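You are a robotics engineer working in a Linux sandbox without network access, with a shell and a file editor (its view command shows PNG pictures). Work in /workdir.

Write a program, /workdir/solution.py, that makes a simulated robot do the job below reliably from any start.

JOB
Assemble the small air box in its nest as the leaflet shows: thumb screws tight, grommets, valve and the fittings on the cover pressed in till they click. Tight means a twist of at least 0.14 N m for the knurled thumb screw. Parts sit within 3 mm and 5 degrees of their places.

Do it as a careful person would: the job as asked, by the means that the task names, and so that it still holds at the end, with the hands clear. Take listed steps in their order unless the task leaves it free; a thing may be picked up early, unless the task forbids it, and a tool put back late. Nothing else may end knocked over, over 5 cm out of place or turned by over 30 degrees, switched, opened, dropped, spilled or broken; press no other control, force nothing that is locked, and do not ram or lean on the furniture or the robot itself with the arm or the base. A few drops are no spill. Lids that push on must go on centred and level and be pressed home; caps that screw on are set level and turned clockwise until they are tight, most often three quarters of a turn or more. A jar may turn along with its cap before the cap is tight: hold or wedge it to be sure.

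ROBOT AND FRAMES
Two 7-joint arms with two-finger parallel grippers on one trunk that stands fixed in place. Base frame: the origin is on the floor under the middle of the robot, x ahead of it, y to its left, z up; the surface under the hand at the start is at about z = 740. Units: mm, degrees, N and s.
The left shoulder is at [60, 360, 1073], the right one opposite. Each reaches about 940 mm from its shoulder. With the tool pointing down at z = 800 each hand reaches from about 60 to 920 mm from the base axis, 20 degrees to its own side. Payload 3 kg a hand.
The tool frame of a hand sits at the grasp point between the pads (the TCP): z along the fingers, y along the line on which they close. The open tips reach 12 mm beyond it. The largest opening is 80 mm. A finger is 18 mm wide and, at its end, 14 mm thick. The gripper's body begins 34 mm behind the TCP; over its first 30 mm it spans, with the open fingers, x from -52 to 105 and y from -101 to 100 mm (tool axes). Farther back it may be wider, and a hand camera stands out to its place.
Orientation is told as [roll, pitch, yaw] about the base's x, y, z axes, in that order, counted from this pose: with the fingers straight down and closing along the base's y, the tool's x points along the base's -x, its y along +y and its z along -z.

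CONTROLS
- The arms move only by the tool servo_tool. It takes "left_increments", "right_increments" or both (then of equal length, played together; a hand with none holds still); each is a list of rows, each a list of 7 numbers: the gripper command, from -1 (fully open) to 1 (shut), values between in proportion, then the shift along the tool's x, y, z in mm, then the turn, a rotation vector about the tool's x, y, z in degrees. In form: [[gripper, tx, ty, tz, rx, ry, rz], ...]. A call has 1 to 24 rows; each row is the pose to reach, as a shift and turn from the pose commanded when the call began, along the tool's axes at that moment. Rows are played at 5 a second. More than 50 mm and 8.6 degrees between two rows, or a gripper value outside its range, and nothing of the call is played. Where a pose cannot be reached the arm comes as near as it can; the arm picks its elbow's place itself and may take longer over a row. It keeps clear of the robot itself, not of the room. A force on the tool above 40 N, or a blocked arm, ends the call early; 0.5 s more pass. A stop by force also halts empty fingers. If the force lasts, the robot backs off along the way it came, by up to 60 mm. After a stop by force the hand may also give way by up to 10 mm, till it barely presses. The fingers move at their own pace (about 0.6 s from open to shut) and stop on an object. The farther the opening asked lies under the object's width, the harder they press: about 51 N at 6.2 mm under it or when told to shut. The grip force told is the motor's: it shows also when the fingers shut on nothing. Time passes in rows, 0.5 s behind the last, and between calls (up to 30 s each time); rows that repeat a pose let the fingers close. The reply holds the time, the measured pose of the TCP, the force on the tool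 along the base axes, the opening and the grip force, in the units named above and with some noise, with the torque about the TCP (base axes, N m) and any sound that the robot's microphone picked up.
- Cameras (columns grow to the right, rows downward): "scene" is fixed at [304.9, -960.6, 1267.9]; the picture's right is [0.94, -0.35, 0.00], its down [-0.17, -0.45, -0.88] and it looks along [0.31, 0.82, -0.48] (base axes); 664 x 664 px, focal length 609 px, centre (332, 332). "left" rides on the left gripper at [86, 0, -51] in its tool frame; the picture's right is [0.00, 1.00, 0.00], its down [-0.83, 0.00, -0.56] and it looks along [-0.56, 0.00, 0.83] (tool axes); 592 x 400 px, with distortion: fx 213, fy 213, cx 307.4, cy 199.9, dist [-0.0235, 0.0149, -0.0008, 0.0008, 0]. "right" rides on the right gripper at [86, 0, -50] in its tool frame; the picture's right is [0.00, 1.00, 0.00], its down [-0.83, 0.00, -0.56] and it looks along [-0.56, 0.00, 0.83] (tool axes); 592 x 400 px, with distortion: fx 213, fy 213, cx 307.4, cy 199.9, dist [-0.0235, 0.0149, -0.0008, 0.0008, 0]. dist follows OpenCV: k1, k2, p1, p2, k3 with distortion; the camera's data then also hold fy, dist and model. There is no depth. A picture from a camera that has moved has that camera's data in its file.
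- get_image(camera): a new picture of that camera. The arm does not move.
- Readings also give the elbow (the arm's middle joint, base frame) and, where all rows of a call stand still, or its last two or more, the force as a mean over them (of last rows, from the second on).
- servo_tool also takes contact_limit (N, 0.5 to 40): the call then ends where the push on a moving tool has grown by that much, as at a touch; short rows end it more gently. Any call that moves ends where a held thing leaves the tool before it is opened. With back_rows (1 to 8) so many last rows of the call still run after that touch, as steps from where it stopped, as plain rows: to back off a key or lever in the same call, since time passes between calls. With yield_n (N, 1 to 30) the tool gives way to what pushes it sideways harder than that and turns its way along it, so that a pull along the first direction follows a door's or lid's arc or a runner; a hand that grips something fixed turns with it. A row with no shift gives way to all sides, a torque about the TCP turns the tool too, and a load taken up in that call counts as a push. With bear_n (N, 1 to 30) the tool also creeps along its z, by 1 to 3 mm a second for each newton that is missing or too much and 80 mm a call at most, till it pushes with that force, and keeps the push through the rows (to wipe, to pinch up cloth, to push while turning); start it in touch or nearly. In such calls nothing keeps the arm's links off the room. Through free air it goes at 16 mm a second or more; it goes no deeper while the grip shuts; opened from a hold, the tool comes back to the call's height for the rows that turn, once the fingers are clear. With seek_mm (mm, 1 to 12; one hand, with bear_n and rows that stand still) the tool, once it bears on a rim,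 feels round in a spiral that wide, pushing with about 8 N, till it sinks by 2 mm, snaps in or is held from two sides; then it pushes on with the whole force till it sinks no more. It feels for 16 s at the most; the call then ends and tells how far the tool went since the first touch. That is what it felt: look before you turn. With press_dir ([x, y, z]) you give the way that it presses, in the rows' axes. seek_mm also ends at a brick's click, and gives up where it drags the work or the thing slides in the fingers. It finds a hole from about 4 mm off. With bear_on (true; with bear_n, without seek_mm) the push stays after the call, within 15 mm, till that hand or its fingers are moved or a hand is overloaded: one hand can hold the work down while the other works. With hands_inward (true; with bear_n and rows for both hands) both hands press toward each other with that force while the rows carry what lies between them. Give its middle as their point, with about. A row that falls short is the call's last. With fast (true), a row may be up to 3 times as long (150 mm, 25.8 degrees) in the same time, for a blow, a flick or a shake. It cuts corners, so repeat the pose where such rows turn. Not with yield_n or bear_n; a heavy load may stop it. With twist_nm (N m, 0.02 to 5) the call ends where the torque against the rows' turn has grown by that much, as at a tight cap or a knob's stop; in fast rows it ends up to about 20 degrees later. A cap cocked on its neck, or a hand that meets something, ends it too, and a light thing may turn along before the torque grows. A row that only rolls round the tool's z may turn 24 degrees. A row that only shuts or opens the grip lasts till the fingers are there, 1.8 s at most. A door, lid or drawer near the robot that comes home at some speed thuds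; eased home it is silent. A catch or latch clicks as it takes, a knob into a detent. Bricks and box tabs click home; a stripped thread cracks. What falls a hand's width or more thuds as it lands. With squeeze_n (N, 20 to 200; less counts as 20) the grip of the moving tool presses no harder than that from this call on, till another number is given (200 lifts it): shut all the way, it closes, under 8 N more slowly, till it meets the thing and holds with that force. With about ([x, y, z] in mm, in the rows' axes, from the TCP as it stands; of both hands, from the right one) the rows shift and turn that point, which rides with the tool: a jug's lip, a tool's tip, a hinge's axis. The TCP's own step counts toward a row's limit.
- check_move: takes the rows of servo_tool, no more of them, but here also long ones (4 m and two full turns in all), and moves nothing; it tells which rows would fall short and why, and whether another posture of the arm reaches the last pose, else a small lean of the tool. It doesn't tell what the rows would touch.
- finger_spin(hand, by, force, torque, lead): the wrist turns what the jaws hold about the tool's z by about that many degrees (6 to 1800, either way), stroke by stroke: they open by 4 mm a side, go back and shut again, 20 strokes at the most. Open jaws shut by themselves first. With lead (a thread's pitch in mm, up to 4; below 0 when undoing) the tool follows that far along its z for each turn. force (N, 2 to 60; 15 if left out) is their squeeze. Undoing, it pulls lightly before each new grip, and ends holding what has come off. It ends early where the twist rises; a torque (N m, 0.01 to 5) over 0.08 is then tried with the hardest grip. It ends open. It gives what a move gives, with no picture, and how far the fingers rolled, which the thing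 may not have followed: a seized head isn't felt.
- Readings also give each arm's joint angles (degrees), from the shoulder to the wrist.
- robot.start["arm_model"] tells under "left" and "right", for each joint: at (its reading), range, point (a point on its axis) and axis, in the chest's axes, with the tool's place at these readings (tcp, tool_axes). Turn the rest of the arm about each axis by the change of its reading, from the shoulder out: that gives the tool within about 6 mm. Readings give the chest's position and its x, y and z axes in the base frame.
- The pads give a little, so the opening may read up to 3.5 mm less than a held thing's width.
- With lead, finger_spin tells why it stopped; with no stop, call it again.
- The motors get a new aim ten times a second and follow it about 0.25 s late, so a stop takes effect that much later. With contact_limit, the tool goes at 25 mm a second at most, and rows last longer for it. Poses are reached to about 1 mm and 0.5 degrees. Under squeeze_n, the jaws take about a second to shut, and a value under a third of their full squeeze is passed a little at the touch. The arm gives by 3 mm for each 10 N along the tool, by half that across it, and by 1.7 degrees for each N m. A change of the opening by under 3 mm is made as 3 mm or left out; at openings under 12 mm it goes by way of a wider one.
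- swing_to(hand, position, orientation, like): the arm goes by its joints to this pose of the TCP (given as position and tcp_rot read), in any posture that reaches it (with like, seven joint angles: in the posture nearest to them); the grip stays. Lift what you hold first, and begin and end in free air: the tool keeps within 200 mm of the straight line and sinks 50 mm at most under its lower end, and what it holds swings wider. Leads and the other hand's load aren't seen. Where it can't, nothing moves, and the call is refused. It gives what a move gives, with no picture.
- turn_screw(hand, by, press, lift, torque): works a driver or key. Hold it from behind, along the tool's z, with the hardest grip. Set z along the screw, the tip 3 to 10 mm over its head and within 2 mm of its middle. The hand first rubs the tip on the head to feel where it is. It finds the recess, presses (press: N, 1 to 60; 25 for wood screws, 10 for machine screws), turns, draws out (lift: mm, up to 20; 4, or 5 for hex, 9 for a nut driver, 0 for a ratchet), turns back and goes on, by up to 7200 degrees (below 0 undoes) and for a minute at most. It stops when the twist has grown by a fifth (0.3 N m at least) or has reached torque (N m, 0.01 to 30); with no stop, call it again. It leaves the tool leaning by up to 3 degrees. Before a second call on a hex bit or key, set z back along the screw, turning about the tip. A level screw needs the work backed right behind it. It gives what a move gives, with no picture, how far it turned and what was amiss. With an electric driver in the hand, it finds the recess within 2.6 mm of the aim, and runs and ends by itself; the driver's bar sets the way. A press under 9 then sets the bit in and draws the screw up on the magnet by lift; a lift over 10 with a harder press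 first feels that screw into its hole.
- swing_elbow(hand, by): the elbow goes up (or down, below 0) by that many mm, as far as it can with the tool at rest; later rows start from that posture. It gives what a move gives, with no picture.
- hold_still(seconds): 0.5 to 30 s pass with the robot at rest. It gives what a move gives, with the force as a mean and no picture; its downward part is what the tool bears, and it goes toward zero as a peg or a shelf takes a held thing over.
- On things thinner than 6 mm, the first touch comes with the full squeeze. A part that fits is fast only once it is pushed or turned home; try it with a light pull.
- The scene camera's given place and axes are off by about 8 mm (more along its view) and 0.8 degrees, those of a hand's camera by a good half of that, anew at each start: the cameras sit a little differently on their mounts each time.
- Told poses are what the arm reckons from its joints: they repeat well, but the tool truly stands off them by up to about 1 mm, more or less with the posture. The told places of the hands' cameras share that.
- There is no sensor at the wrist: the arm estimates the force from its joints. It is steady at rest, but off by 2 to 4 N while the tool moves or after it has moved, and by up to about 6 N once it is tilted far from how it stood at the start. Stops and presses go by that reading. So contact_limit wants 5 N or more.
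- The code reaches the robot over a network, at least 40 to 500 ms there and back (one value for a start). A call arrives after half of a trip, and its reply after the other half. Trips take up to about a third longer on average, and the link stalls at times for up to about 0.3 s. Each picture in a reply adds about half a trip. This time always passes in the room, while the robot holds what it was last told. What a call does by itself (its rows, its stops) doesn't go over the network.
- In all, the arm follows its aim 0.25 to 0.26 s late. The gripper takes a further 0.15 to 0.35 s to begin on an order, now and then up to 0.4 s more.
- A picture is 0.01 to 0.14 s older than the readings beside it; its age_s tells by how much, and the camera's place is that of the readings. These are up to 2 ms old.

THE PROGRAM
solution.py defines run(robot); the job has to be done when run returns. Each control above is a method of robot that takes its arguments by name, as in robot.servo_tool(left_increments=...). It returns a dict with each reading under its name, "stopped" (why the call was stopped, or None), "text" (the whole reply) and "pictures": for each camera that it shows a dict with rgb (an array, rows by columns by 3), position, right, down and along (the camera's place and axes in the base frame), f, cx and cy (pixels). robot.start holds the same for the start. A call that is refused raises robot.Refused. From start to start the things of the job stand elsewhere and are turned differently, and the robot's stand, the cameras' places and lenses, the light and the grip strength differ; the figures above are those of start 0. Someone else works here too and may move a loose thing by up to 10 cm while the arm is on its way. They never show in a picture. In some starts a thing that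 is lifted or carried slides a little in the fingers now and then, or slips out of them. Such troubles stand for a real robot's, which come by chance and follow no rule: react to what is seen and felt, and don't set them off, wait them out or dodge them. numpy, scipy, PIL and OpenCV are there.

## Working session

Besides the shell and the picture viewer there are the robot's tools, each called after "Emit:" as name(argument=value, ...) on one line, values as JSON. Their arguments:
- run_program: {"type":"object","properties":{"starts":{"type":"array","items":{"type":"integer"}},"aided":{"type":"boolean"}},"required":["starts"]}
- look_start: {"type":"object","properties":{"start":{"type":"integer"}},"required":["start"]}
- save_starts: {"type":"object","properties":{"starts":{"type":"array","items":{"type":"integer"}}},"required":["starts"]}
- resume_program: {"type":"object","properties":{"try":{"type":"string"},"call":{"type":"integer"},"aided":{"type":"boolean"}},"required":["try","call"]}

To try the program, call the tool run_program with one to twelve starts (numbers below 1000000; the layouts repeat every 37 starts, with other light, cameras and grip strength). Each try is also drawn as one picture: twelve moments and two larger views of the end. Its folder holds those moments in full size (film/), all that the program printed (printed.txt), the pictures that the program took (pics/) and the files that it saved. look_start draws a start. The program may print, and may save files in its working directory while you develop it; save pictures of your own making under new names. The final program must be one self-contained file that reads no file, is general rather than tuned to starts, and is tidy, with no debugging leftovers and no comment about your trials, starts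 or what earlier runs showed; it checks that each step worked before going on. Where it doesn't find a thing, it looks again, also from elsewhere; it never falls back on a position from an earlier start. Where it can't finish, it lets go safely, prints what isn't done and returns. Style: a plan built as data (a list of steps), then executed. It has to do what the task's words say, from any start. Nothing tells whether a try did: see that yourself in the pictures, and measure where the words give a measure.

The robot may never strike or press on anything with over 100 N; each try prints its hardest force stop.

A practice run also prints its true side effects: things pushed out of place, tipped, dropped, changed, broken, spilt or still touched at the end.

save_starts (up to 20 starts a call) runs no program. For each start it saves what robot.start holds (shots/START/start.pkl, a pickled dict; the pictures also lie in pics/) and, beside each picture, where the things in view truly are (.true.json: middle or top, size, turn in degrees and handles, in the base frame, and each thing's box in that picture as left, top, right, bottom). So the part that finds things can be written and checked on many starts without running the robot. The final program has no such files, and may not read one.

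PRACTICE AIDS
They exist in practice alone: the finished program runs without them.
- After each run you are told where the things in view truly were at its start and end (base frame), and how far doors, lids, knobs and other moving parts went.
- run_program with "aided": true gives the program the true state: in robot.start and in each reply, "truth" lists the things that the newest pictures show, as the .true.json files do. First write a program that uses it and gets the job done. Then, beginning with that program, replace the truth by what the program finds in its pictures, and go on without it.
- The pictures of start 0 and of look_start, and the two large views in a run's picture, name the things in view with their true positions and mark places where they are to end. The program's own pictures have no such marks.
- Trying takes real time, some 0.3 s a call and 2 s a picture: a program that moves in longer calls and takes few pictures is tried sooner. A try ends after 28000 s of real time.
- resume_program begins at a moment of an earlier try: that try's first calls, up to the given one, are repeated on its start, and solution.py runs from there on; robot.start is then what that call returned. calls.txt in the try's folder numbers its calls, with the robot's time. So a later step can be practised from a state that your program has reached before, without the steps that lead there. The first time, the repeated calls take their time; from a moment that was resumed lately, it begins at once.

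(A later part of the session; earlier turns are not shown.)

```bash
cd /workdir && cat src/25_parts.py src/28_hand.py src/30_view.py
```

```text
# --------------------------------------------------------------------- parts
# A part's z points up once it is fitted, and its origin is the middle of its underside.

SIGNS = (1, -1)
LUGS = [(70 * a, 77.1 * b) for a in SIGNS for b in SIGNS]
EARS = [(-118, -34), (118, -34), (118, 34)]
VALVE_BOSS, BUNG_BOSS, ELBOW_BOSS, SENSOR_BOSS, TUBE = (-55.9, -22.1), (-47.3, 27.6), (-57.6, -23.3), (-12.1, -18.1), (46, 0)


def walls(z0, z1, lx, ly, thick):
    """Four unseen walls inside a rectangle."""
    return [slab(z0, z1, lx - 6, thick, at=(0, s * (ly - thick) / 2), drawn=False) for s in SIGNS] \
        + [slab(z0, z1, thick, ly - 6, at=(s * (lx - thick) / 2, 0), drawn=False) for s in SIGNS]


def housing():
    pieces = [slab(7.7, 9.5, 178, 118, drawn=False), slab(59, 62, 195.7, 135.7, 11.8, solid=False), window(62, 174.5, 114.5, 7),
              rod(9.5, 19.3, 19.3, at=VALVE_BOSS), bore(19.3, 10.9, at=VALVE_BOSS),
              rod(-121, -88, 34, T=ALONG_X, at=(-33, 24)),
              *walls(9.5, 59, 180, 120, 3), *walls(59, 62, 195.7, 135.7, 10.6)]
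    for at in LUGS:
        pieces += [rod(45, 62.2, 17.5, at=at, sides=16), bore(62.2, 4.4, at=at, sides=16)]
    for x, y in EARS:
        pieces += [rod(21, 24.8, 29.8, at=(x, y)), bore(24.8, 15.5, at=(x, y)),
                   slab(21, 24.8, 28, 25, at=(np.sign(x) * 104, y), drawn=False),
                   slab(24.8, 36, 13, 25, at=(np.sign(x) * 96.5, y), drawn=False)]
    for x, s in itertools.product((-74, -21.2, -14.8, 30, 74), SIGNS):
        pieces.append(slab(9.5, 33.3, 2.7, 7, at=(x, s * 53.8)))
    return pieces


def cover():
    pieces = [slab(0, 7, 195.6, 135.6, 11.7), slab(7, 22.7, 180, 120, 11, taper=5), rod(22.7, 57.6, 44, at=TUBE),
              bore(57.6, 41.2, at=TUBE), slab(22.7, 31.7, 18.3, 24.1, 2, at=SENSOR_BOSS),
              window(31.7, 9.4, 13.5, deep=14, at=SENSOR_BOSS)]
    for at in LUGS:
        pieces += [rod(0, 10, 17.2, at=at, sides=16), bore(10, 6.1, at=at, sides=16)]
    for at in (BUNG_BOSS, ELBOW_BOSS):
        pieces += [rod(22.7, 31.5, 19, 16, at=at, sides=16), bore(31.5, 11.6, at=at, sides=16)]
    return pieces


def grid():
    pieces = [slab(0, 8.6, 171.1, 111.1, 6.7, solid=False), window(8.6, 164.1, 104.1, 3), slab(0, 9, 164, 10.7),
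              *walls(0, 8.6, 171.1, 111.1, 3.5)]
    for s in SIGNS:
        pieces += [slab(0, 8, 2.5, 104, at=(s * 27.9, 0)), slab(0, 6, 1.8, 104, at=(s * 57.6, 0))]
        pieces += [slab(0, 6, 54, 1.8, at=(s * 55, t * 27.8)) for t in SIGNS]
    return pieces


def nest():
    """The nest and the two trays that are screwed down behind it, in the housing's frame."""
    pieces = [slab(0, 7.7, 282, 150.2, 7, colour="steel"),
              *(slab(7.7, 22, 10, 20, at=at, drawn=False) for at in ((-96, -5), (96, 0))),
              *(slab(7.7, 24, 30, 10, at=np.sign(at) * (62, 65.5), drawn=False) for at in LUGS),
              slab(0, 19.3, 289.7, 95.9, 6, at=(0, 165.3), colour="blue"), slab(0, 12.3, 249.8, 95.7, 6, at=(290, 165.2), colour="blue"),
              window(12.3, 114.3, 3.6, deep=12, at=(231.8, 137.1)), window(12.3, 9.6, 13.6, deep=12, at=(198.2, 183.1)),
              bore(12.3, 13, at=(254, 185), sides=16)]
    for y, row in ((142.3, (15, 15, 15, 8.7, 8.7, 8.7)), (188.3, (11, 6.1, 6.1, 6.1, 6.1, 12.9))):
        pieces += [bore(19.3, d, at=(48 * k - 120, y), sides=16) for k, d in enumerate(row)]
    return pieces


def leaflet():
    """The leaflet on its stand, with some of its printed lines."""
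    def strip(y0, y1, z):
        return np.array([(210, y1, z), (-210, y1, z), (-210, y0, z), (210, y0, z)])

    sheet = frame((0, 0, 5.3), turn(X, 60))
    return [Piece(strip(-2.5, 200, 0), strip(149, 153, 262.5), drawn=False), window(0, 420, 297, at=(0, 148.5), T=sheet),
            window(0, 402, 87, at=(0, 51.5), T=sheet), window(0, 160.8, 87, at=(-40.2, 51.5), T=sheet)]


def room():
    """The back wall and the two cartons at it, in the housing's frame."""
    return [slab(0, 500, 1500, 20, at=(0, 447)), slab(0, 119, 142, 180, T=flat(610.3, 321.5, 0, 93.7), colour="card"),
            slab(0, 85, 130, 200, T=flat(-601.2, 330.8, 0, 83), colour="card")]


SHAPES = {
    "housing": Shape(housing(), 3),
    "nest": Shape(nest(), 4),
    "leaflet": Shape(leaflet(), 10),
    "room": Shape(room(), 25),
    "cover": Shape(cover(), 3),
    "grid": Shape(grid(), 3),
    "filter": Shape([slab(0, 19.9, 167.2, 106.2, 4, colour="paper"), slab(19.9, 22.7, 185.8, 125.7, 7.8, solid=False),
                     window(22.7, 161.8, 103.8, 3), *walls(19.9, 22.7, 185.8, 125.7, 11.5),
                     slab(19.9, 24.4, 110, 50, drawn=False), slab(22.7, 36, 50.9, 10.5)], 3),
    "baffle": Shape([slab(0, 21.7, 2.5, 111.6), slab(14, 22, 11.8, 39.4)]
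                    + [window(1.25, 7.6, 10.7, at=(-8.2, 15.9 * k - 39.75), T=flat(0, 0, 0, side) @ ALONG_X)
                       for k in range(6) for side in (0, 180)]),
    "grommet": Shape(lathe((10.1, 13), (18, 21.6)) + [bore(18, 9.1)]),
    "bush": Shape(lathe((17.1, 7.2), (25, 13.4)) + [bore(25, 5.4)]),
    "valve": Shape(lathe((8, 9.2), (18, 15.5)) + [bore(18, 8.5)]),
    "screw": Shape(lathe((16.2, 4.9), (32.6, 11), (43, 21.3))),
    "bung": Shape(lathe((8, 10.5), (10, 19), (21, 15.7))),
    "straightener": Shape(lathe((13.5, 39.2), (26, 11.9))),
    "cap": Shape(lathe((1.5, 55.1), (12, 51.1), (26.2, 41.3))),
    "elbow": Shape(lathe((8, 10.8), (10, 18.7), (27.5, 15.7), (30.5, 15.7, 10.7))
                   + [rod(0, 25.8, 10.6, T=ALONG_X, at=(-21.9, 0))]),
    "sensor": Shape([slab(0, 11.1, 12.6, 8.6), slab(11.1, 24.1, 26, 18.1), slab(14.5, 23.1, 14.1, 14.1, at=(20, 0), colour="blue")]),
}

# ------------------------------------------------------- the hand and its room

CAMERA = np.array([86.2, 0, -50.4])     # in the tool frame
TIP = 12.0                              # how far the fingers reach beyond the TCP


def finger_boxes(opening):
    """The fingers as boxes (low corner, high corner) in the tool frame."""
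    return np.array([((-x, y0, z0), (x, y1, z1))
                     for x, inner, outer, z0, z1 in ((9, 0, 14, -6, TIP), (10, 4, 20, -16, -6), (10.5, 8, 27, -34, -16))
                     for y0, y1 in ((opening / 2 + inner, opening / 2 + outer), (-opening / 2 - outer, -opening / 2 - inner))])


def box_points(box, step):
    points = np.stack(np.meshgrid(*(np.linspace(a, b, int(np.ceil((b - a) / step)) + 1) for a, b in zip(*box))), -1)
    return points[np.any((points == box[0]) | (points == box[1]), -1)]


@functools.cache
def finger_points(opening):
    return np.vstack([box_points(box, 3.0 if box[1, 2] == TIP else 5.0) for box in finger_boxes(opening)])


BODY_BOXES = (      # the gripper's body, the camera and the wrist, each with a spacing for its points
    (((-16, -92, -41), (16, 92, -34)), 11), (((-21, -101, -100), (21, 101, -49)), 14),
    (((-52, -15, -68), (-30, 15, -44)), 12), (((70, -15, -58), (86, 15, -44)), 12), (((86, -15, -78), (99, 15, -53)), 12),
    (((32, -8, -100), (74, 8, -72)), 14), (((-44, -88, -165), (44, 88, -118)), 32), (((-52, -52, -270), (52, 52, -185)), 35))
BODY = np.vstack([box_points(box, step) for box, step in BODY_BOXES])


def fingertips(point, leans):
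    """Tool poses, turned every way, that put the shut fingertips on a point: flat, or with an edge where the hand leans."""
    R = (turn(Z, np.arange(0, 360, 15))[:, None] @ turn(Y, np.array(leans)) @ DOWN).reshape(-1, 3, 3)
    return frame(point - TIP * R[:, :, 2] + 9 * np.sign(R[:, 2:, 0].round(2)) * R[:, :, 0], R)


class Relief:
    """The height of the highest thing over each square millimetre of the bench."""

    def __init__(self, things=(), corner=(100, -900), heights=None):
        self.corner = np.array(corner)
        self.heights = np.full((1100, 1900), TABLE, "f4") if heights is None else heights
        self._grown = {0: self.heights}
        for thing in things:
            for piece in thing.shape.solids:
                self.add(piece, thing.pose)

    def near(self, point, things=(), reach=330):
        """The part of the relief around a point, with more things in it."""
        low = np.maximum(np.round(point[:2] - self.corner).astype(int) - reach, 0)
        return Relief(things, self.corner + low, self.heights[low[0]:, low[1]:][:2 * reach, :2 * reach].copy())

    def add(self, piece, pose):
        corners = place(pose, np.vstack([piece.low, piece.high]))[:, :2] - self.corner
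        (i0, j0), (i1, j1) = np.clip([corners.min(0), corners.max(0) + 2], 0, self.heights.shape).astype(int)
        normals = piece.normals @ pose[:3, :3].T
        x, y = np.ogrid[i0:i1, j0:j1]
        top, bottom = np.full((i1 - i0, j1 - j0), np.inf), -np.inf
        for (a, b, c), offset in zip(normals, piece.offsets + normals @ pose[:3, 3]):
            z = (offset - a * (x + self.corner[0]) - b * (y + self.corner[1])) / (c if abs(c) > 1e-6 else 1e-6)
            top, bottom = (np.minimum(top, z), bottom) if c >= -1e-6 else (top, np.maximum(bottom, z))
        self.heights[i0:i1, j0:j1] = np.maximum(self.heights[i0:i1, j0:j1], np.where(top >= bottom, top, TABLE))

    def grown(self, within):
        """The greatest heights within so many mm."""
        if within not in self._grown:
            self._grown[within] = cv2.dilate(self.heights, np.ones((2 * within + 1,) * 2, "u1"))
        return self._grown[within]

    def at(self, points, within=0):
        i, j = ((points[..., k] - self.corner[k] + 0.5).astype("i4").clip(0, self.heights.shape[k] - 1) for k in (0, 1))
        return self.grown(within)[i, j]

    def spare(self, poses, points, within):
        """For each pose, how far the points that ride on it stay above the relief."""
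        spare, points = np.zeros(len(poses)), np.c_[points, np.ones(len(points))].T.astype("f4")
        poses = shifted(poses, -np.r_[self.corner, 0]).astype("f4")
        for first in range(0, len(poses), 100):
            x, y, z = (poses[first:first + 100, k] @ points for k in range(3))
            below = cv2.remap(self.grown(within), y, x, cv2.INTER_NEAREST, borderMode=cv2.BORDER_REPLICATE)
            spare[first:first + 100] = np.min(z - below, 1)
        return spare

    def crowding(self, poses, points, grades):
        """For each pose, the price of the first grade (mm beside, mm below, price) that the points keep."""
        prices, i = np.full(len(poses), np.inf), np.arange(len(poses))
        i = i[self.spare(poses, points[::11], grades[-1][0]) > grades[-1][1]]
        for beside, below, price in reversed(grades):
            i = i[self.spare(poses[i], points, beside) > below]
            prices[i] = price
        return prices


BODY_GRADES = ((12, 6, 0), (8, 3.5, 0.4), (4, 1.5, 1.5))
FINGER_GRADES = ((4, 1.4, 0), (2, 0.9, 0.5), (1, 0.7, 1.5), (0, 0.3, 4))

# ------------------------------------------------------------------ pictures

def sample(image, uv, how=cv2.INTER_LINEAR):
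    """The image's values at pixel positions (0 outside it)."""
    at = np.asarray(uv, "f4").reshape(-1, 2)
    padded = np.pad(at, ((0, -len(at) % 256 or 256), (0, 0))).reshape(-1, 256, 2)
    values = cv2.remap(image, padded, None, how).reshape(-1, *image.shape[2:])
    return values[:len(at)].reshape(uv.shape[:-1] + image.shape[2:])


class Rig:
    """The corrections to an arm's told places: of its camera on the tool, and of the tool in the room."""

    def __init__(self):
        self.mount, self.offset = np.eye(4), np.zeros(3)


class View:
    """A picture from a hand's camera, with the told pose of the tool."""

    def __init__(self, picture, rig, tool, opening):
        self.rgb, self.rig, self.tool, self.opening = picture["rgb"], rig, tool, opening
        u, _, vt = np.linalg.svd(np.array([picture[k] for k in ("right", "down", "along")], float).T)
        self.camera = frame(CAMERA, tool[:3, :3].T @ u @ vt)
        self.f = np.array([picture["f"], picture.get("fy", picture["f"])], float)
        self.centre = np.array([picture["cx"], picture["cy"]], float)
        self.dist = np.array(picture.get("dist", [0] * 5), float)
        self._edges = self._free = self._colours = None

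    @property
    def pose(self):
        pose = self.tool @ self.camera @ self.rig.mount
        pose[:3, 3] += self.rig.offset
        return pose

    @property
    def eye(self):
        return self.pose[:3, 3]

    def from_tool(self, squash=1.0):
        """The same view in the frame of the camera's hand, whose jaws may squash things to a share of their width."""
        view = copy.copy(self)
        view.tool = frame(-self.rig.offset, np.diag([1, squash, 1]))
        return view

    def project(self, points):
        pose = self.pose
        q = (points - pose[:3, 3]) @ pose[:3, :3]
        z = np.maximum(q[..., 2], 1e-3)
        x, y = np.clip(q[..., 0] / z, -2.5, 2.5), np.clip(q[..., 1] / z, -2.5, 2.5)
        k1, k2, p1, p2, k3 = self.dist
        r2 = x * x + y * y
        radial = 1 + r2 * (k1 + r2 * (k2 + r2 * k3))
        return np.stack([x * radial + 2 * p1 * x * y + p2 * (r2 + 2 * x * x),
                         y * radial + p1 * (r2 + 2 * y * y) + 2 * p2 * x * y], -1) * self.f + self.centre

    @property
    def free(self):
        """Where the picture is not covered by the camera's own hand."""
        if self._free is None:
            covered = np.ones(self.rgb.shape[:2], "u1")
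            covered[1:352, 1:-1] = 0
            for box in finger_boxes(self.opening):
                corners = self.from_tool().project(np.array(list(itertools.product(*box.T))))
                cv2.fillConvexPoly(covered, cv2.convexHull(np.round(corners).astype("i4")), 1)
            self._free = 1 - cv2.dilate(covered, np.ones((5, 5), "u1"))
        return self._free

    def shows(self, points):
        return sample(self.free, self.project(points), cv2.INTER_NEAREST) > 0

    def edges(self, uv=None):
        """The relative contrast at pixels, as a vector at twice the gradient's angle."""
        if self._edges is None:
            image = cv2.GaussianBlur(self.rgb.astype("f4"), (0, 0), 0.6)
            gx, gy = (cv2.Scharr(image, -1, *d, scale=1 / 32) for d in ((1, 0), (0, 1)))
            doubled = np.dstack([(gx * gx - gy * gy).mean(2), (2 * gx * gy).mean(2)])
            level = cv2.blur(image.mean(2), (5, 5)) + 60
            doubled /= (np.sqrt(np.hypot(doubled[..., 0], doubled[..., 1]) + 1e-6) * level)[..., None]
            self._edges = (doubled * 1e4).astype("i2")
        return (self._edges if uv is None else sample(self._edges, uv)) * np.float32(1e-4)

    def colours(self, uv=None):
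        """The colours at pixels, relative to the bare table in the same light."""
        if self._colours is None:
            image = cv2.GaussianBlur(self.rgb.astype("f4"), (0, 0), 0.7)
            grey = image[:260:4, ::4].reshape(-1, 3)
            grey = grey[grey.min(1) >= min(0.72, np.percentile(grey.min(1) / (grey.max(1) + 1), 90)) * grey.max(1)]
            image /= np.median(grey[grey.sum(1) >= np.percentile(grey.sum(1), 60)], 0) + 1
            light = cv2.morphologyEx(cv2.blur(image.max(2), (5, 5)), cv2.MORPH_CLOSE, np.ones((51, 51), "u1"))
            self._colours = (160 * image / cv2.blur(light, (15, 15)).clip(0.65, 1.2)[..., None]).clip(0, 255).astype("u1")
        return (self._colours if uv is None else sample(self._colours, uv)) / np.float32(160)


FAINT = 0.02        # the relative contrast at which an edge counts half


@dataclass(eq=False)
class Thing:
    kind: str
    shape: Shape
    pose: np.ndarray
    score: float = 0.0

    @property
    def middle(self):
        return place(self.pose, self.shape.middle)

    @property
    def skin(self):
        return place(self.pose, self.shape.skin)

    def at(self, pose):
        return Thing(self.kind, self.shape, pose, self.score)

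    def hides(self, points, eye):
        back = inverse(self.pose)
        sight, middle = unit(points - eye), self.middle - eye
        near = np.flatnonzero((np.linalg.norm(np.cross(sight, middle), axis=1) < self.shape.radius)
                              & (np.linalg.norm(points - eye, axis=1) > np.linalg.norm(middle) - self.shape.radius))
        hidden = np.zeros(len(points), bool)
        hidden[near] = self.shape.hides(place(back, points[near]), place(back, eye))
        return hidden


def seen_edges(thing, view, others=()):
    """The thing's edge samples that a view should show, and the weight of each."""
    i, silhouette = thing.shape.outline(place(inverse(thing.pose), view.eye))
    points = place(thing.pose, thing.shape.points[i])
    keep = view.shows(points)
    for other in others:
        keep[keep] = ~other.hides(points[keep], view.eye)
    return i[keep], (thing.shape.lengths[i] * np.where(silhouette, 1.0, 0.6))[keep]


def edge_pixels(thing, view, i):
    """Edge samples as points, pixels, normals in the picture and pixels per mm along those normals."""
    points = place(thing.pose, thing.shape.points[i])
    uv = view.project(points)
    slopes = np.stack([view.project(points + 0.1 * axis) - uv for axis in (X, Y, Z)], -1) * 10
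    along = unit(np.einsum("nij,nj->ni", slopes, thing.shape.tangents[i] @ thing.pose[:3, :3].T))
    normals = np.c_[-along[:, 1], along[:, 0]]
    return points, uv, normals, np.einsum("ni,nij->nj", normals, slopes)


def doubled(normals):
    return np.stack([normals[..., 0] ** 2 - normals[..., 1] ** 2, 2 * normals[..., 0] * normals[..., 1]], -1)


def match_edges(thing, view, i, reach):
    """Looks for each edge sample across its line: its point, pixels per mm, offset in pixels and strength."""
    points, uv, normals, slopes = edge_pixels(thing, view, i)
    steps = np.arange(-np.ceil(reach) - 1, np.ceil(reach) + 2)
    contrast = np.sum(view.edges(uv[:, None] + normals[:, None] * steps[:, None])
                      * doubled(normals)[:, None], -1).clip(0)
    before, here, after = contrast[:, :-2], contrast[:, 1:-1], contrast[:, 2:]
    strength = np.where((here >= before) & (here > after), here ** 2 / (here ** 2 + FAINT ** 2), 0)
    offsets = steps[1:-1] + 0.5 * (after - before) / np.maximum(2 * here - before - after, 1e-6)
    best = np.argmax(strength * (0.3 + here) / (1 + (offsets / (0.6 * reach)) ** 2), axis=1)
    rows = np.arange(len(i))
    return points, slopes, offsets[rows, best].clip(-reach - 1, reach + 1), strength[rows, best]


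def robust_solve(J, offsets, weights, scale, prior, wish=0.0):
    """Least squares with outliers weighed down; prior is each unknown's stiffness toward its wish."""
    x = np.zeros(J.shape[1])
    for _ in range(3):
        w = weights / (1 + ((offsets - J @ x) / scale) ** 2) ** 2
        x = np.linalg.solve(J.T @ (J * w[:, None]) + np.diag(prior), J.T @ (w * offsets) + prior * wish)
    return x


def motion_rows(points, slopes, about):
    """Pixels per mm of shift and per degree of turn about a point."""
    return np.c_[slopes, np.radians(np.cross(points - about, slopes))]


def nudged(T, x, about):
    return shifted(twisted(T, turn(unit(x[3:]), np.linalg.norm(x[3:])), about), x[:3])


ANY_WAY = np.array([1, 1, 1, 0.1, 0.1, 0.1]) * 0.3      # stiffness against shifts and turns in a fit
LEVEL = np.array([0.3, 0.3, 0.3, 1e9, 1e9, 0.03])
RESTING = np.array([0.3, 0.3, 1e9, 1e9, 1e9, 0.03])
SLIDING = np.array([1, 1, 1e9, 1e9, 1e9, 1])
NEARLY = np.array([3, 3, 10, 1e9, 1e9, 3])
IN_JAWS = np.array([6, 3, 1.5, 1, 0.15, 1])             # in the tool frame


def fit(thing, views, others=(), reaches=(6, 4, 3, 2, 1.5), stiff=ANY_WAY, anchor=None):
    """The thing moved onto the edges in the views, and drawn toward the anchor's pose if there is one.
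    Its score is the share of its edges that are there."""
    thing = thing.at(thing.pose)
    others = [o for o in others if o is not thing]
    seen = looked_from = None
    for reach in reaches:
        if seen is None or gap(looked_from, thing.pose)[0] > 3 or gap(looked_from, thing.pose)[1] > 4:
            seen, looked_from = [(v, *seen_edges(thing, v, others)) for v in views], thing.pose
            seen = [s for s in seen if len(s[1]) > 5]
        if not seen:
            thing.score = 0.0
            return thing
        points, slopes, offsets, strength = map(np.concatenate,
                                                zip(*(match_edges(thing, v, i, reach) for v, i, _ in seen)))
        weights = np.concatenate([w for _, _, w in seen])
        J = motion_rows(points, slopes, thing.middle)
        wish = np.r_[anchor.middle - thing.middle, rotvec(anchor.pose[:3, :3] @ thing.pose[:3, :3].T)] if anchor else 0.0
        x = robust_solve(J, offsets, weights * strength, max(0.7 * reach, 1.0), stiff, wish)
        thing.pose = nudged(thing.pose, x, thing.middle)
    thing.score = np.sum(weights * strength * np.exp(-0.5 * ((offsets - J @ x) / 0.8) ** 2)) / (weights.sum() + 15)
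    return thing


def pad_edges():
    """Edges of the dark pads on the open fingers, in the tool frame."""
    lines = np.array([((9, 41.5, 9.4), (9, 47, 9.4)), ((9, 49.1, -4), (9, 49.1, 7)),
                      ((-9, 41.5, -5.2), (-9, 46.5, -5.2)), ((6, 48.2, -5.6), (-7, 48.2, -5.6))])
    a, b = np.concatenate([lines, lines * (1, -1, 1)]).transpose(1, 0, 2)
    points = a + (b - a) * np.linspace(0, 1, 5)[:, None, None]
    return Thing("pads", SimpleNamespace(points=points.reshape(-1, 3), tangents=np.tile(unit(b - a), (5, 1))), np.eye(4))


def calibrate(things, views, reaches=(18, 15, 12, 10, 8, 6, 5, 5, 4, 3, 2, 2, 1.5)):
    """Fits things that rest on the table as one, together with the rigs of the views, which also show the pads."""
    rigs, about, pads = list(dict.fromkeys(v.rig for v in views)), things[0].middle, pad_edges()
    prior = np.concatenate([RESTING] + [[15.0] * 3 + [300.0] * 3 + [150.0] * 3] * len(rigs))
    seen = [(t, v, *seen_edges(t, v, [o for o in things if o is not t])) for t in things for v in views]
    seen, on_pads = [s for s in seen if len(s[2]) > 20], []
    for rig in rigs:
        view = next(v for v in views if v.rig is rig).from_tool()
        view.rgb, view._edges = sum(v.rgb / np.float32(sum(w.rig is rig for w in views)) for v in views if v.rig is rig), None
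        on_pads.append((pads, view, np.arange(len(pads.shape.points)), 100))
    for reach in reaches:
        rows = []
        for thing, view, i, weights in seen + on_pads * (reach < 6):
            if thing is pads:
                view.tool = frame(-view.rig.offset)
            points, slopes, offsets, strength = match_edges(thing, view, i, reach)
            J, k = np.zeros((len(i), len(prior))), 6 + 9 * rigs.index(view.rig)
            J[:, k:k + 6] = -motion_rows(place(inverse(view.pose), points), slopes @ view.pose[:3, :3], 0)
            if thing is not pads:
                J[:, :6], J[:, k + 6:k + 9] = motion_rows(points, slopes, about), -slopes
            rows.append((J, offsets, weights * strength))
        wish = np.concatenate([np.zeros(6)] + [-np.r_[rig.mount[:3, 3], rotvec(rig.mount[:3, :3]), rig.offset] for rig in rigs])
        x = robust_solve(*map(np.concatenate, zip(*rows)), max(0.7 * reach, 1.0), prior, wish)
        for thing in things:
            thing.pose = nudged(thing.pose, x[:6], about)
        for rig, step in zip(rigs, x[6:].reshape(-1, 9)):
            rig.mount, rig.offset = rig.mount @ nudged(np.eye(4), step[:6], np.zeros(3)), rig.offset + step[6:]
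    for view in views:
        view._free = None
```

```bash
cd /workdir && cat src/40_arm.py src/50_find.py
```

```text
# ---------------------------------------------------------------------- arms

class Chain:
    """An arm with its elbow up. A posture is the forearm's bearing and dip and the three angles of the wrist."""

    def __init__(self, start, side):
        model = start["arm_model"][side]
        points, axes, tcp = (np.array(model[key]) for key in ("point", "axis", "tcp"))
        self.shoulder = start["chest position"] + points[1] @ start["chest axes"]
        self.upper, self.fore = np.linalg.norm(points[3] - points[[1, 4]], axis=1)
        self.crank = np.degrees(np.arcsin(np.linalg.norm(np.cross(unit(points[4] - points[3]), axes[4]))))
        self.length, self.offset = abs((tcp - points[5]) @ axes[6]), np.linalg.norm(np.cross(tcp - points[5], axes[6]))
        self.side, self.sense = np.sign(self.shoulder[1]), np.sign(axes[6] @ model["tool_axes"][2])
        self.rolls = np.sort(self.sense * np.array(model["range"][6]))

    def solve(self, poses):
        """The postures for tool poses, and about how many degrees each is from a limit (below 0: out of reach)."""
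        along = poses[:, :3, 2]
        hub = poses[:, :3, 3] - self.length * along - self.shoulder
        out = unit(hub * (1, 1, 0))
        for _ in range(10):
            wrist = hub - self.offset * out
            span, bearing = np.linalg.norm(wrist, axis=1), np.arctan2(wrist[:, 1], wrist[:, 0])
            corner = np.arccos(np.clip((span ** 2 + self.fore ** 2 - self.upper ** 2) / (2 * span * self.fore), -1, 1))
            dip = corner - np.arcsin(wrist[:, 2] / span) + np.radians(self.crank)
            forearm = np.c_[np.cos(dip) * np.cos(bearing), np.cos(dip) * np.sin(bearing), -np.sin(dip)]
            out = forearm + out * (self.offset * np.cos(dip) / np.hypot(wrist[:, 0], wrist[:, 1]))[:, None]
            out = unit(out - along * np.sum(out * along, 1, keepdims=True))
        bearing, dip, hinge = np.degrees(bearing), np.degrees(dip), np.cross(out, along)[:, None]
        before, after = (hinge @ turn(Z, bearing) @ turn(Y, 90 + dip))[:, 0], (hinge @ poses[:, :3, :3])[:, 0]
        twist, bend, roll = np.degrees([np.arctan2(-before[:, 0], before[:, 1]),
                                        np.arctan2(np.sum(forearm * out, 1), np.sum(forearm * along, 1)),
                                        np.arctan2(after[:, 0], after[:, 1])])
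        roll = (roll - self.rolls.mean() + 180) % 360 + self.rolls.mean() - 180
        room = np.min([roll - self.rolls[0] - 3, self.rolls[1] - 3 - roll, 130 - abs(twist), bend - abs(twist) / 9, 160 - bend,
                       (self.upper + self.fore - 2 - span) / 2, (span - 220) / 2,
                       (self.side * poses[:, 1, 3] + 300) / 4, (self.side * (hub + self.shoulder)[:, 1] + 190) / 4,
                       90 - 30 * np.linalg.norm(hub - self.offset * out - wrist, axis=1)], axis=0)
        return np.c_[bearing, dip, twist, bend, roll], room

    def sweep(self, A, B, via=(), step=45):
        """Poses from A (left out) to B by way of some points, with the wrist's joints turning evenly."""
        (a, b), corners = self.solve(np.array([A, B]))[0], np.array([A[:3, 3], *via, B[:3, 3]])
        marks = np.cumsum([0, *np.linalg.norm(np.diff(corners, axis=0), axis=1)])
        for count in itertools.count(int(marks[-1] / step) + 1):
            t = np.linspace(0, 1, count + 1)
            bearing, dip, twist, bend, roll = (a + (b - a) * t[:, None]).T
            R = turn(Z, bearing) @ turn(Y, 90 + dip) @ turn(Z, twist) @ turn(Y, bend) @ turn(Z, roll)
            if np.linalg.norm(rotvec(R[1:] @ np.swapaxes(R[:-1], 1, 2)), axis=1).max() < 8 and abs(b - a).max() < 10 * count:
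                return list(frame(np.column_stack([np.interp(t * marks[-1], marks, c) for c in corners.T]), R)[1:])


def between(A, B, mm=45.0, degrees=8.0):
    """Poses from A (left out) to B along the straight way."""
    distance, turned = gap(A, B)
    t = np.linspace(0, 1, int(np.ceil(max(distance / mm, turned / degrees, 1))) + 1)[1:, None]
    way = Rotation.from_rotvec(rotvec(A[:3, :3].T @ B[:3, :3]) * t, degrees=True).as_matrix()
    return list(frame(A[:3, 3] + (B[:3, 3] - A[:3, 3]) * t, A[:3, :3] @ way))


class Setback(Exception):
    """Something did not go as planned."""


class Lost(Setback):
    """A part is no longer in the hand."""


class DeadEnd(Setback):
    """Trying again would not help."""


CLICKS = {"snap", "click"}


class Arm:
    """An arm and its hand. What the hand holds is a thing whose pose is in the tool frame."""

    def __init__(self, robot, side, heard):
        self.robot, self.side, self.heard = robot, side, heard
        self.chain, self.rig = Chain(robot.start, side), Rig()
        self.held, self.width, self.gripped = None, 0.0, 0.0     # also how wide it is there, and the opening that held it
        self.home = frame((360, self.chain.side * 470, 1010), DOWN)
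        self.read(robot.start)
        self.asked, self.first_joints = self.opening, self.joints

    @property
    def pose(self):
        return shifted(self.told, self.rig.offset)

    @property
    def parked(self):
        return gap(self.pose, self.home)[0] < 20

    @property
    def holding(self):
        return self.grip_force > 2 and self.opening > self.gripped - 3

    def read(self, reply):
        rpy = Rotation.from_euler("xyz", reply[self.side + "_tcp_rot"], degrees=True)
        self.told = frame(reply[self.side + "_position"], rpy.as_matrix() @ DOWN)
        self.opening, self.grip_force, self.torque, self.elbow, self.joints = (
            reply[self.side + key] for key in ("_gripper_width", "_finger_force", "_ft_torque", "_elbow", "_joint angles"))
        self.trouble = reply.get("stopped") or next((key for key in reply if "out of reach" in key), "")
        self.heard |= {word for word in CLICKS | {"pop"} if word in str(reply.get("heard"))}
        self.reply = reply

    def rows(self, poses):
        steps = inverse(self.pose) @ np.array(poses)
        rows = np.c_[np.full(len(steps), 1 - self.asked / 40), steps[:, :3, 3], rotvec(steps[:, :3, :3])]
        return {self.side + "_increments": rows.tolist()}

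    def play(self, poses, opening=None, **options):
        """Runs through the poses. False if the arm was stopped or fell short."""
        self.asked = self.asked if opening is None else float(np.clip(opening, 0, 80))
        for first in range(0, len(poses), 24):
            self.read(self.robot.servo_tool(**self.rows(poses[first:first + 24]), **options))
            if self.trouble:
                return False
        return True

    def follow(self, poses, opening=None):
        """Runs through poses in free air and comes to rest at the last. It goes on if the load has only slid."""
        for _ in range(3):
            arrived = self.play(poses + poses[-1:], opening)
            if self.held and not self.holding:
                raise Lost(f"the {self.held.kind} has slipped from the hand")
            if arrived:
                return
            if "left the tool" not in self.trouble:
                break
            here = np.argmin([sum(gap(self.pose, pose)) for pose in poses])
            poses = between(self.pose, poses[here], 30) + poses[here + 1:]
        raise Setback(f"the {self.side} arm stopped: {self.trouble}")

    def move(self, pose, opening=None, speed=150.0):
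        self.follow(between(self.pose, pose, speed / 5), opening)

    def settle(self, pose):
        """Goes to a pose close by and takes out what the move leaves over."""
        for _ in range(3):
            if gap(self.pose, pose)[0] > 0.3:
                self.move(pose)

    def feel(self, pose, speed=11.0):
        """Goes slowly to a pose below, or till the hand touches something. Tells by how much it stays too high."""
        self.play(between(self.pose, pose, speed / 5) + [pose], contact_limit=6)
        return self.pose[2, 3] - pose[2, 3]

    def bear(self, force, rows=6, **options):
        """Pushes straight down with a force. The arm gives twice as much along the tool as across."""
        self.play([self.pose] * rows, bear_n=force, press_dir=unit(-self.pose[2, :3] * (1, 1, 2)).tolist(), **options)

    def spin(self, degrees):
        """Runs a screw in with the fingers. True if it has come to a stop."""
        self.read(self.robot.finger_spin(hand=self.side, by=degrees, force=15, torque=0.18, lead=0.8))
        self.asked = self.opening
        return "twist" in self.trouble

    def roll_to(self, reading):
        """Rolls the hand till its last joint is back at a reading."""
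        rolls = np.linspace(0, self.chain.sense * (reading - self.joints[6]), int(abs(reading - self.joints[6]) / 16) + 2)
        self.follow([self.pose @ flat(0, 0, 0, roll) for roll in rolls[1:]])

    def raise_elbow(self):
        """The elbow strays sideways over many moves. This brings it back up, with the tool at rest."""
        aside = turn(Z, self.chain.solve(self.pose[None])[0][0, 0]) @ Y
        for _ in range(2):
            if abs((self.elbow - self.chain.shoulder) @ aside) > 45:
                self.read(self.robot.swing_elbow(hand=self.side, by=300))

    def unwind(self):
        """At home: takes the arm back to the kind of posture that it began with."""
        self.read(self.robot.swing_to(hand=self.side, position=self.home[:3, 3].tolist(), orientation=[0, 0, 0],
                                      like=self.first_joints))

    def jaws(self, opening, **options):
        self.play([self.pose], opening, **options)

    def look(self):
        picture = self.robot.get_image(camera=self.side)["pictures"][self.side]
        return View(picture, self.rig, self.told, self.opening)

# ------------------------------------------------------------- finding things

# A colour: red, green and blue as shares of the largest, their tolerance, and the range of the largest.
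COLOURS = {
    "blue": ((0.36, 0.54, 1), 0.27, 0.0, 2.0),
    "black": ((1, 1, 1), 0.3, 0.0, 0.68),
    "orange": ((1, 0.5, 0.3), 0.22, 0.2, 2.0),
    "red": ((1, 0.33, 0.28), 0.24, 0.15, 2.0),
    "yellow": ((1, 0.78, 0.36), 0.27, 0.15, 2.0),
    "green": ((0.35, 1, 0.5), 0.38, 0.1, 2.0),
    "rubber": ((0.95, 0.95, 1), 0.3, 0.0, 0.72),
    "grey": ((0.93, 0.95, 1), 0.36, 0.0, 2.0),
}
BENCH = (260, 1040, -680, 680)      # where things may lie: the least and greatest x and y


def has_colour(colours, name):
    hue, tolerance, darkest, lightest = COLOURS[name]
    r, g, b = np.moveaxis(colours, -1, 0)
    value = np.maximum(np.maximum(r, g), b)
    miss = sum(((channel + 0.05) / (value + 0.05) - share) ** 2 for channel, share in zip((r, g, b), hue))
    return (miss < tolerance ** 2) & (value >= darkest) & (value <= lightest)


def lattice(box, heights, step):
    return np.stack(np.meshgrid(np.arange(box[0], box[1], step), np.arange(box[2], box[3], step), heights,
                                indexing="ij"), -1).astype("f4")


def vote(views, points, test):
    """For each point, the share of the views near it in which test(view, pixels) gives 1; -1 abstains."""
    shape, points = points.shape[:-1], points.reshape(-1, 3)
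    yes, asked = np.zeros(len(points)), np.full(len(points), 0.25)
    for view in views:
        distance = np.linalg.norm(points - view.eye.astype("f4"), axis=1)
        i = np.flatnonzero(distance < 380)
        uv = view.project(points[i])
        shown = sample(view.free, uv, cv2.INTER_NEAREST) > 0
        i, answers = i[shown], test(view, uv[shown])
        yes[i] += (answers > 0) * (200 / distance[i]) ** 2
        asked[i] += (answers >= 0) * (200 / distance[i]) ** 2
    return (yes / asked).reshape(shape)


def peaks(values, size, least):
    """The indices of the local maxima, the highest first."""
    at = np.argwhere((values == ndimage.maximum_filter(values, size)) & (values > least))
    return at[np.argsort(-values[tuple(at.T)])]


def nearest_views(thing, views, count=6, others=()):
    """The views that show a thing best."""
    def worth(view):
        points = skin[view.shows(skin)]
        for other in others:
            points = points[~other.hides(points, view.eye)]
        return (len(points) / len(skin)) ** 0.5 / np.linalg.norm(view.eye - thing.middle)

    skin = thing.skin[::len(thing.shape.skin) // 40]
    worths = {view: worth(view) for view in views if np.linalg.norm(view.eye - thing.middle) < 420}
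    return [v for v in sorted(worths, key=worths.get, reverse=True)[:count] if worths[v] > 0.3 * max(worths.values())]


def views_by(thing, views):
    return [view for view in views if np.linalg.norm(thing.skin[::9] - view.eye, axis=1).min() < 270]


LARGE = {"housing": ("black", 50), "cover": ("black", 10), "grid": ("black", 5), "filter": ("orange", 20)}


def flat_guesses(kind, views, box=BENCH, step=3.5):
    """Poses at which a large thing, flat on the table, would cover a patch of its colour."""
    colour, height = LARGE[kind]
    shape, points = SHAPES[kind], lattice(box, [TABLE + height], step)
    seen = vote(views, points, lambda view, uv: has_colour(view.colours(uv), colour))[..., 0].astype("f4")
    half, yaws, match = int(shape.radius / step) + 5, np.arange(0, 180, 4.0), []
    for yaw in yaws:
        cells = np.round(shape.skin[shape.skin_colours == ""] @ turn(Z, yaw).T / step).astype(int) + half
        inside = np.zeros((2 * half + 1,) * 2, "u1")
        inside[cells[:, 0], cells[:, 1]] = 1
        around = cv2.dilate(inside, np.ones((7, 7), "u1")) - inside
        match.append(cv2.filter2D(seen, -1, inside / inside.sum() - around / around.sum(), borderType=cv2.BORDER_CONSTANT))
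    return [flat(*points[i, j, 0, :2], TABLE, yaws[np.argmax([m[i, j] for m in match])] + flip)
            for i, j in peaks(np.max(match, 0), 21, 0.05)[:4] for flip in (0, 180)]


def find_large(kind, views, others):
    guesses = [Thing(kind, SHAPES[kind], pose) for pose in flat_guesses(kind, views)
               if all(np.linalg.norm((t.middle - pose[:3, 3])[:2]) > 80 for t in others if t.kind in LARGE)]
    return max((fit(t, nearest_views(t, views, 4), others, (9, 7, 5, 4, 3, 2), RESTING) for t in guesses),
               key=lambda t: t.score, default=None)


def find_station(views):
    """The housing, and its nest with the trays. The cameras' mounts are corrected on them."""
    def blue_behind(pose):
        return vote(views, place(pose, trays), lambda v, uv: has_colour(v.colours(uv), "blue")).mean()

    trays = SHAPES["nest"].skin[SHAPES["nest"].skin_colours == "blue"][::9]
    pose = max(flat_guesses("housing", views), key=blue_behind, default=np.eye(4))
    station = [Thing(kind, SHAPES[kind], pose) for kind in ("housing", "nest")]
    if blue_behind(pose) < 0.2:
        return station
    calibrate(station, views_by(station[1], views))
    return [Thing(t.kind, t.shape, t.pose, fit(t, nearest_views(t, views, 8), station, (2, 1.5), RESTING).score) for t in station]


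def find_leaflet(views, station):
    """The leaflet, which stands behind the trays."""
    guess = Thing("leaflet", SHAPES["leaflet"], station @ flat(0, 240, 0))
    near = [v for v in views if np.linalg.norm(v.eye - place(guess.pose, 40 * Z)) < 330]
    near = sorted(near, key=lambda v: -len(seen_edges(guess, v)[0]))[:6]
    return max((fit(guess.at(guess.pose @ flat(x, y, 0)), near, (), (8, 6, 4, 3, 2, 1.5), RESTING)
                for x in range(-28, 29, 7) for y in range(-12, 13, 6)), key=lambda t: t.score)


SCENERY = ("leaflet", "room")
SMALL = {"cap": "red", "valve": "red", "bung": "yellow", "bush": "yellow", "elbow": "green", "straightener": "grey",
         "grommet": "rubber", "screw": "grey", "baffle": "grey", "sensor": "grey"}
LIKELY, CLEAR = 0.3, 0.37       # the scores at which a part is worth a close look, and at which that look bears it out
SURE = {"grommet": 0.58, "screw": 0.42, "sensor": 0.4}      # those at which no better one is sought, if not 0.5
NOT_ROUND = ("baffle", "elbow", "sensor")
# The tilts at which a part rests on its side, if not only at 90.
LYING = {"screw": (75, 90), "bush": (80, 90), "grommet": (67, 90), "bung": (62, 98), "baffle": (72, 90)}


def covered(view, things, colour=None):
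    """Where the things' pieces (those of one colour, if given) lie in the picture."""
    mask = np.zeros(view.rgb.shape[:2], "u1")
    for thing in things:
        for piece in (p for p in thing.shape.solids if colour is None or (p.colour or "") == colour):
            points = place(thing.pose, piece.wire)
            ahead = (points - view.eye) @ view.pose[:3, 2] > 5
            if ahead.any():
                cv2.fillConvexPoly(mask, cv2.convexHull(np.round(view.project(points[ahead])).astype("i4")), 1)
    return mask


def strange(view, known):
    """1 where the picture shows neither the bare table nor a known thing, 0 where it does, -1 where it can't tell."""
    def morph(mask, how, size):
        return cv2.morphologyEx(mask.astype("u1"), how, cv2.getStructuringElement(cv2.MORPH_ELLIPSE, (size, size))) > 0

    colours, edges = view.colours(), view.edges()
    blue, bright = has_colour(colours, "blue"), ~has_colour(colours, "grey")
    trays = covered(view, [t for t in known if t.kind == "nest"], "blue")
    plain = covered(view, [t for t in known if t.kind not in (*SMALL, "filter")], "")
    rest = covered(view, [t for t in known if t.kind in (*SMALL, "filter")]) | covered(view, known, "card")
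    sharp = (np.hypot(edges[..., 0], edges[..., 1]) > 0.035) & ~morph(trays | plain | rest, cv2.MORPH_DILATE, 9)
    dark = has_colour(colours, "rubber") & morph(sharp, cv2.MORPH_DILATE, 11)
    odd = np.where(trays, ~blue, bright | dark | morph(sharp, cv2.MORPH_CLOSE, 11))
    odd = morph(odd & ~(blue & morph(trays, cv2.MORPH_DILATE, 7)), cv2.MORPH_OPEN, 5)
    hidden = morph(plain, cv2.MORPH_DILATE, 3) & ~(bright & odd) | morph(rest, cv2.MORPH_DILATE, 5)
    return np.where(hidden, -1, odd).astype("i2")


def spots(kind, points, weights):
    """The middles of the places where the weights gather, the fullest first."""
    reach, weights = min(SHAPES[kind].radius, 40), weights.copy()
    cells = ((points[:, :2] - points[:, :2].min(0, initial=1e9)) / 3 + 0.5).astype(int)
    while weights.sum() > 1:
        mass = np.zeros(cells.max(0) + 1, "f4")
        np.maximum.at(mass, tuple(cells.T), weights)
        mass = cv2.GaussianBlur(mass, (0, 0), reach / 9, borderType=cv2.BORDER_CONSTANT)[tuple(cells.T)]
        if mass.max() < 0.04:
            return
        middle = points[np.argmax(mass)]
        share = weights * (1 - np.sum((points - middle)[:, :2] ** 2, 1) / reach ** 2).clip(1e-9)
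        yield share @ points / share.sum()
        weights[np.linalg.norm((points - middle)[:, :2], axis=1) < 0.7 * reach] = 0


def sphere(count):
    k = np.arange(count) + 0.5
    return turn(Z, 137.508 * k) @ turn(Y, np.degrees(np.arccos(1 - 2 * k / count)))


@functools.cache
def turns_of(kind):
    """Ways in which a part may lie, the upright one first, and the weights of its edges as seen from all round."""
    shape, yaws = SHAPES[kind], turn(Z, np.arange(0, 360, 6 if kind == "baffle" else 22.5))
    if kind == "baffle":
        turns = np.concatenate([yaws[:30], *(yaws @ turn(Y, a) for a in LYING[kind])])
    elif kind in NOT_ROUND:
        turns = np.concatenate([yaws, (sphere(44)[:, None] @ yaws).reshape(-1, 3, 3)])
    else:
        tilts = (10, 20) if kind in ("cap", "straightener") else LYING.get(kind, [90])
        turns = np.concatenate([[np.eye(3), turn(Y, 180)], sphere(70), *(turn(Z, np.arange(0, 360, 12)) @ turn(Y, a) for a in tilts)])
    eyes = sphere(200)[:, :, 2]
    weights = np.zeros((len(eyes), len(shape.points)), "f4")
    for row, eye in zip(weights, eyes):
        i, silhouette = shape.outline(shape.middle + 200 * eye)
        row[i] = shape.lengths[i] * np.where(silhouette, 1.0, 0.6)
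    return turns, eyes, weights


def guesses_near(kind, centre, floor, views):
    """Poses near a point, between the table and a floor, that put a part's edges on the views' edges; the best first."""
    shape, (turns, eyes, table) = SHAPES[kind], turns_of(kind)
    wide, middle = 3 * round(min(0.45 * shape.radius, 18) / 3), shape.skin.mean(0)
    offsets = (shape.points - middle) @ np.swapaxes(turns, 1, 2)
    tangents = shape.tangents @ np.swapaxes(turns, 1, 2)
    bottom = floor - 21 if floor > TABLE + 21 else TABLE - 2
    shifts = lattice((-wide, wide + 1) * 2, np.arange(bottom + 5, floor + 30, 3) - centre[2], 3).reshape(-1, 3)
    lowest = centre[2] + shifts[:, 2] + offsets[..., 2].min(1)[:, None]
    possible = (lowest > bottom) & (lowest < floor + 3)
    shifts, possible = shifts[possible.any(0)], possible[:, possible.any(0)]
    hits, total = np.zeros(possible.shape, "f4"), np.full((len(turns), 1), 15.0)
    for view in views:
        weights = table[np.argmax((view.eye - centre) @ turns @ eyes.T, axis=1)]
        h, i = np.nonzero(weights)
        uv = view.project(centre + offsets[h, i])
        along = view.project(centre + offsets[h, i] + 0.1 * tangents[h, i]) - uv
        slant = np.round(np.arctan2(along[:, 0], -along[:, 1]) * 8 / np.pi).astype(int) % 8
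        moves = np.round(view.project(centre + shifts) - view.project(centre)).astype(int)
        low, high = np.floor(uv.min(0)) + moves.min(0), np.ceil(uv.max(0)) + moves.max(0) + 1
        if (high - low).max() > 500:
            continue
        contrast = view.edges(np.dstack(np.meshgrid(*map(np.arange, low, high))))
        size = np.hypot(contrast[..., :1], contrast[..., 1:])
        contrast = cv2.GaussianBlur(contrast * size / (size ** 2 + FAINT ** 2), (0, 0), 0.9)
        strength = contrast @ np.array([(np.cos(a), np.sin(a)) for a in np.arange(8) * np.pi / 4], "f4").T
        strides = 8 * np.array([1, strength.shape[1]])
        cells, cell = np.unique(np.round(uv - low).astype(int) @ strides + slant, return_inverse=True)
        moves, move = np.unique(moves @ strides, return_inverse=True)
        template = sparse.csr_matrix((weights[h, i], (h, cell)), (len(turns), len(cells)))
        strength = np.maximum(strength, 0.5 * strength)
        hits += np.hstack([template @ strength.take(cells[:, None] + moves[k:k + 32]) for k in range(0, len(moves), 32)])[:, move]
        total += weights.sum(1, keepdims=True)
    merits, guesses = possible * hits / total, []
    worth = merits.max(1) * total[:, 0] ** 0.2
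    while len(guesses) < 5 and worth.max() > 0:
        h = np.argmax(worth * (turns[:, 2, 2] > 0.999) if not guesses else worth)
        guesses.append(Thing(kind, shape, frame(centre + shifts[np.argmax(merits[h])] - turns[h] @ middle, turns[h]), merits[h].max()))
        worth[(angle(turns[:, :, 2], turns[h, :, 2]) < 25) & ((kind not in NOT_ROUND) | (angle(turns[:, :, 0], turns[h, :, 0]) < 25))] = 0
    return [t for t in guesses if t.score > max(0.7 * merits.max(), 0.1)]


def guesses_in_holes(kind, centre, others):
    """The part standing in a hole near a point, as deep as it goes."""
    shape = SHAPES[kind]
    for other, hole in ((t, h) for t in others if t.kind == "nest" for h in t.shape.holes):
        at = hole.high.mean(0)
        if np.linalg.norm((place(other.pose, at) - centre)[:2]) < 0.5 * shape.radius + 5:
            for yaw in (0, 90, 180, 270) if kind in NOT_ROUND else (0,):
                poses = (flat(*at[:2], z, yaw) for z in np.arange(2, at[2] - 4))
                for pose in itertools.islice((T for T in poses if not other.shape.blocks(place(T, shape.skin), 0.5).any()), 1):
                    yield Thing(kind, shape, other.pose @ pose)


def judged(thing, views, others, relief):
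    """The thing, its score lowered if little of it shows, if its colour is wrong, or if it couldn't lie so."""
    right = seen = 0
    for view in views:
        points, normals = thing.skin[::3], thing.shape.skin_normals[::3] @ thing.pose[:3, :3].T
        keep = (np.sum(normals * unit(view.eye - points), 1) > 0.3) & view.shows(points)
        for other in others:
            keep[keep] = ~other.hides(points[keep], view.eye)
        colours, own = view.colours(view.project(points[keep])), thing.shape.skin_colours[::3][keep]
        right += np.where(own == "blue", has_colour(colours, "blue"), has_colour(colours, SMALL[thing.kind])).sum()
        seen += keep.sum()
    core = place(thing.pose, thing.shape.skin - 1.7 * thing.shape.skin_normals)
    sunk = np.any([thing.skin[:, 2] < TABLE - 2.5] + [o.shape.blocks(place(inverse(o.pose), core), 0.3) for o in others], 0)
    afloat = np.min(thing.skin[:, 2] - relief.at(thing.skin, 2))
    colour, shown = right / (seen + 1), seen / max(len(views), 1) / len(thing.shape.skin[::3])
    thing.score *= min(1, colour / 0.65) * min(1, shown / 0.16) ** 0.5 * np.exp(-10 * max(sunk.mean() - 0.02, 0) - max(afloat - 3, 0) / 15)
    return thing


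def at_rest(thing, views, others, relief):
    """The thing in a nearby pose in which it could rest on a level floor, if the views bear that out."""
    axis, found = thing.pose[:3, 2], [thing]
    for lean in (a for a in (0, 180, *LYING.get(thing.kind, [90])) if abs(a - tilt(thing.pose)) < 18):
        across = unit(np.cross(Z, axis + 1e-6 * X))
        rest = thing.at(twisted(thing.pose, turn(across, lean - tilt(thing.pose)), thing.middle))
        drop = np.min(rest.skin[:, 2] - relief.at(rest.skin))
        for aside in (0, -3, 3) if thing.kind in ("screw", "bush") and 0 < lean < 180 else (0,):
            guess = rest.at(shifted(rest.pose, aside * across - drop * Z * (abs(drop) < 4)))
            found.append(judged(fit(guess, views, others, (3, 2, 2, 1.5), RESTING if abs(drop) < 4 else LEVEL),
                                views, others, relief))
    return max(found, key=lambda t: t.score * (0.83 if t is thing else 1))


def best_near(kind, centre, views, known, relief):
    """A part's best pose near a point."""
    probe = Thing(kind, SHAPES[kind], frame(centre - SHAPES[kind].middle + 6 * Z))
    others = [t for t in known if np.linalg.norm(t.middle - centre) < t.shape.radius + 50]
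    views = nearest_views(probe, views, 6, others)
    guesses = guesses_near(kind, centre, min(relief.at(centre, 12), centre[2] + 8), views[:4])
    found = [fit(t, views, others, (4, 3, 2, 1.5)) for t in guesses] \
        + [fit(t, views, others, (2, 1.5), LEVEL) for t in guesses_in_holes(kind, centre, others)]
    best = max((judged(t, views, others, relief) for t in found), key=lambda t: t.score, default=probe)
    return at_rest(best, views, others, relief) if best.score > 0.2 else best


def find_small(wanted, views, known, box, refuted=()):
    """The small parts in a region, but for the refuted ones; wanted tells how many of each kind there are at most."""
    def mark(view, uv):
        return sample(marks[view], uv, cv2.INTER_NEAREST)

    def coloured(view, uv):
        return np.where(mark(view, uv) > 0, has_colour(view.colours(uv), SMALL[kind]), mark(view, uv))

    relief, points = Relief(known), lattice(box, [7, 13, 20, 45], 3.0)
    points[..., 2] += relief.at(points) * (1, 1, 1, 0) + (0, 0, 0, TABLE)      # the last is for a screw on its tip
    points = points[(points[..., 2] > relief.at(points)) & (Relief(t for t in known if t.kind in SCENERY).at(points) == TABLE)]
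    marks, found = {view: strange(view, known) for view in views}, []
    points = points[vote(views, points, mark) > 0.3]
    for kind in (k for k in wanted if wanted[k]):
        tries = wanted[kind] + (8 if kind in ("sensor", "baffle", "elbow") else 20)
        guesses, best = [], []
        for centre in itertools.islice(spots(kind, points, vote(views, points, coloured) ** 3 * np.where(points[:, 2] == TABLE + 45, 3 * (kind == "screw"), 1)), tries):
            guesses.append(best_near(kind, centre, views, known + found, relief))
            best = []
            for thing in sorted(guesses, key=lambda t: -t.score):
                if thing.score > LIKELY and all(np.linalg.norm(t.middle - thing.middle) > 11 for t in found + best + [t for t in refuted if t.kind == kind]):
                    best.append(thing)
            if sum(t.score > SURE.get(kind, 0.5) for t in best) >= wanted[kind]:
                break
        for thing in best[:wanted[kind]]:
            found.append(thing)
            points = points[thing.shape.depth(place(inverse(thing.pose), points)) < -7]
    return found
```

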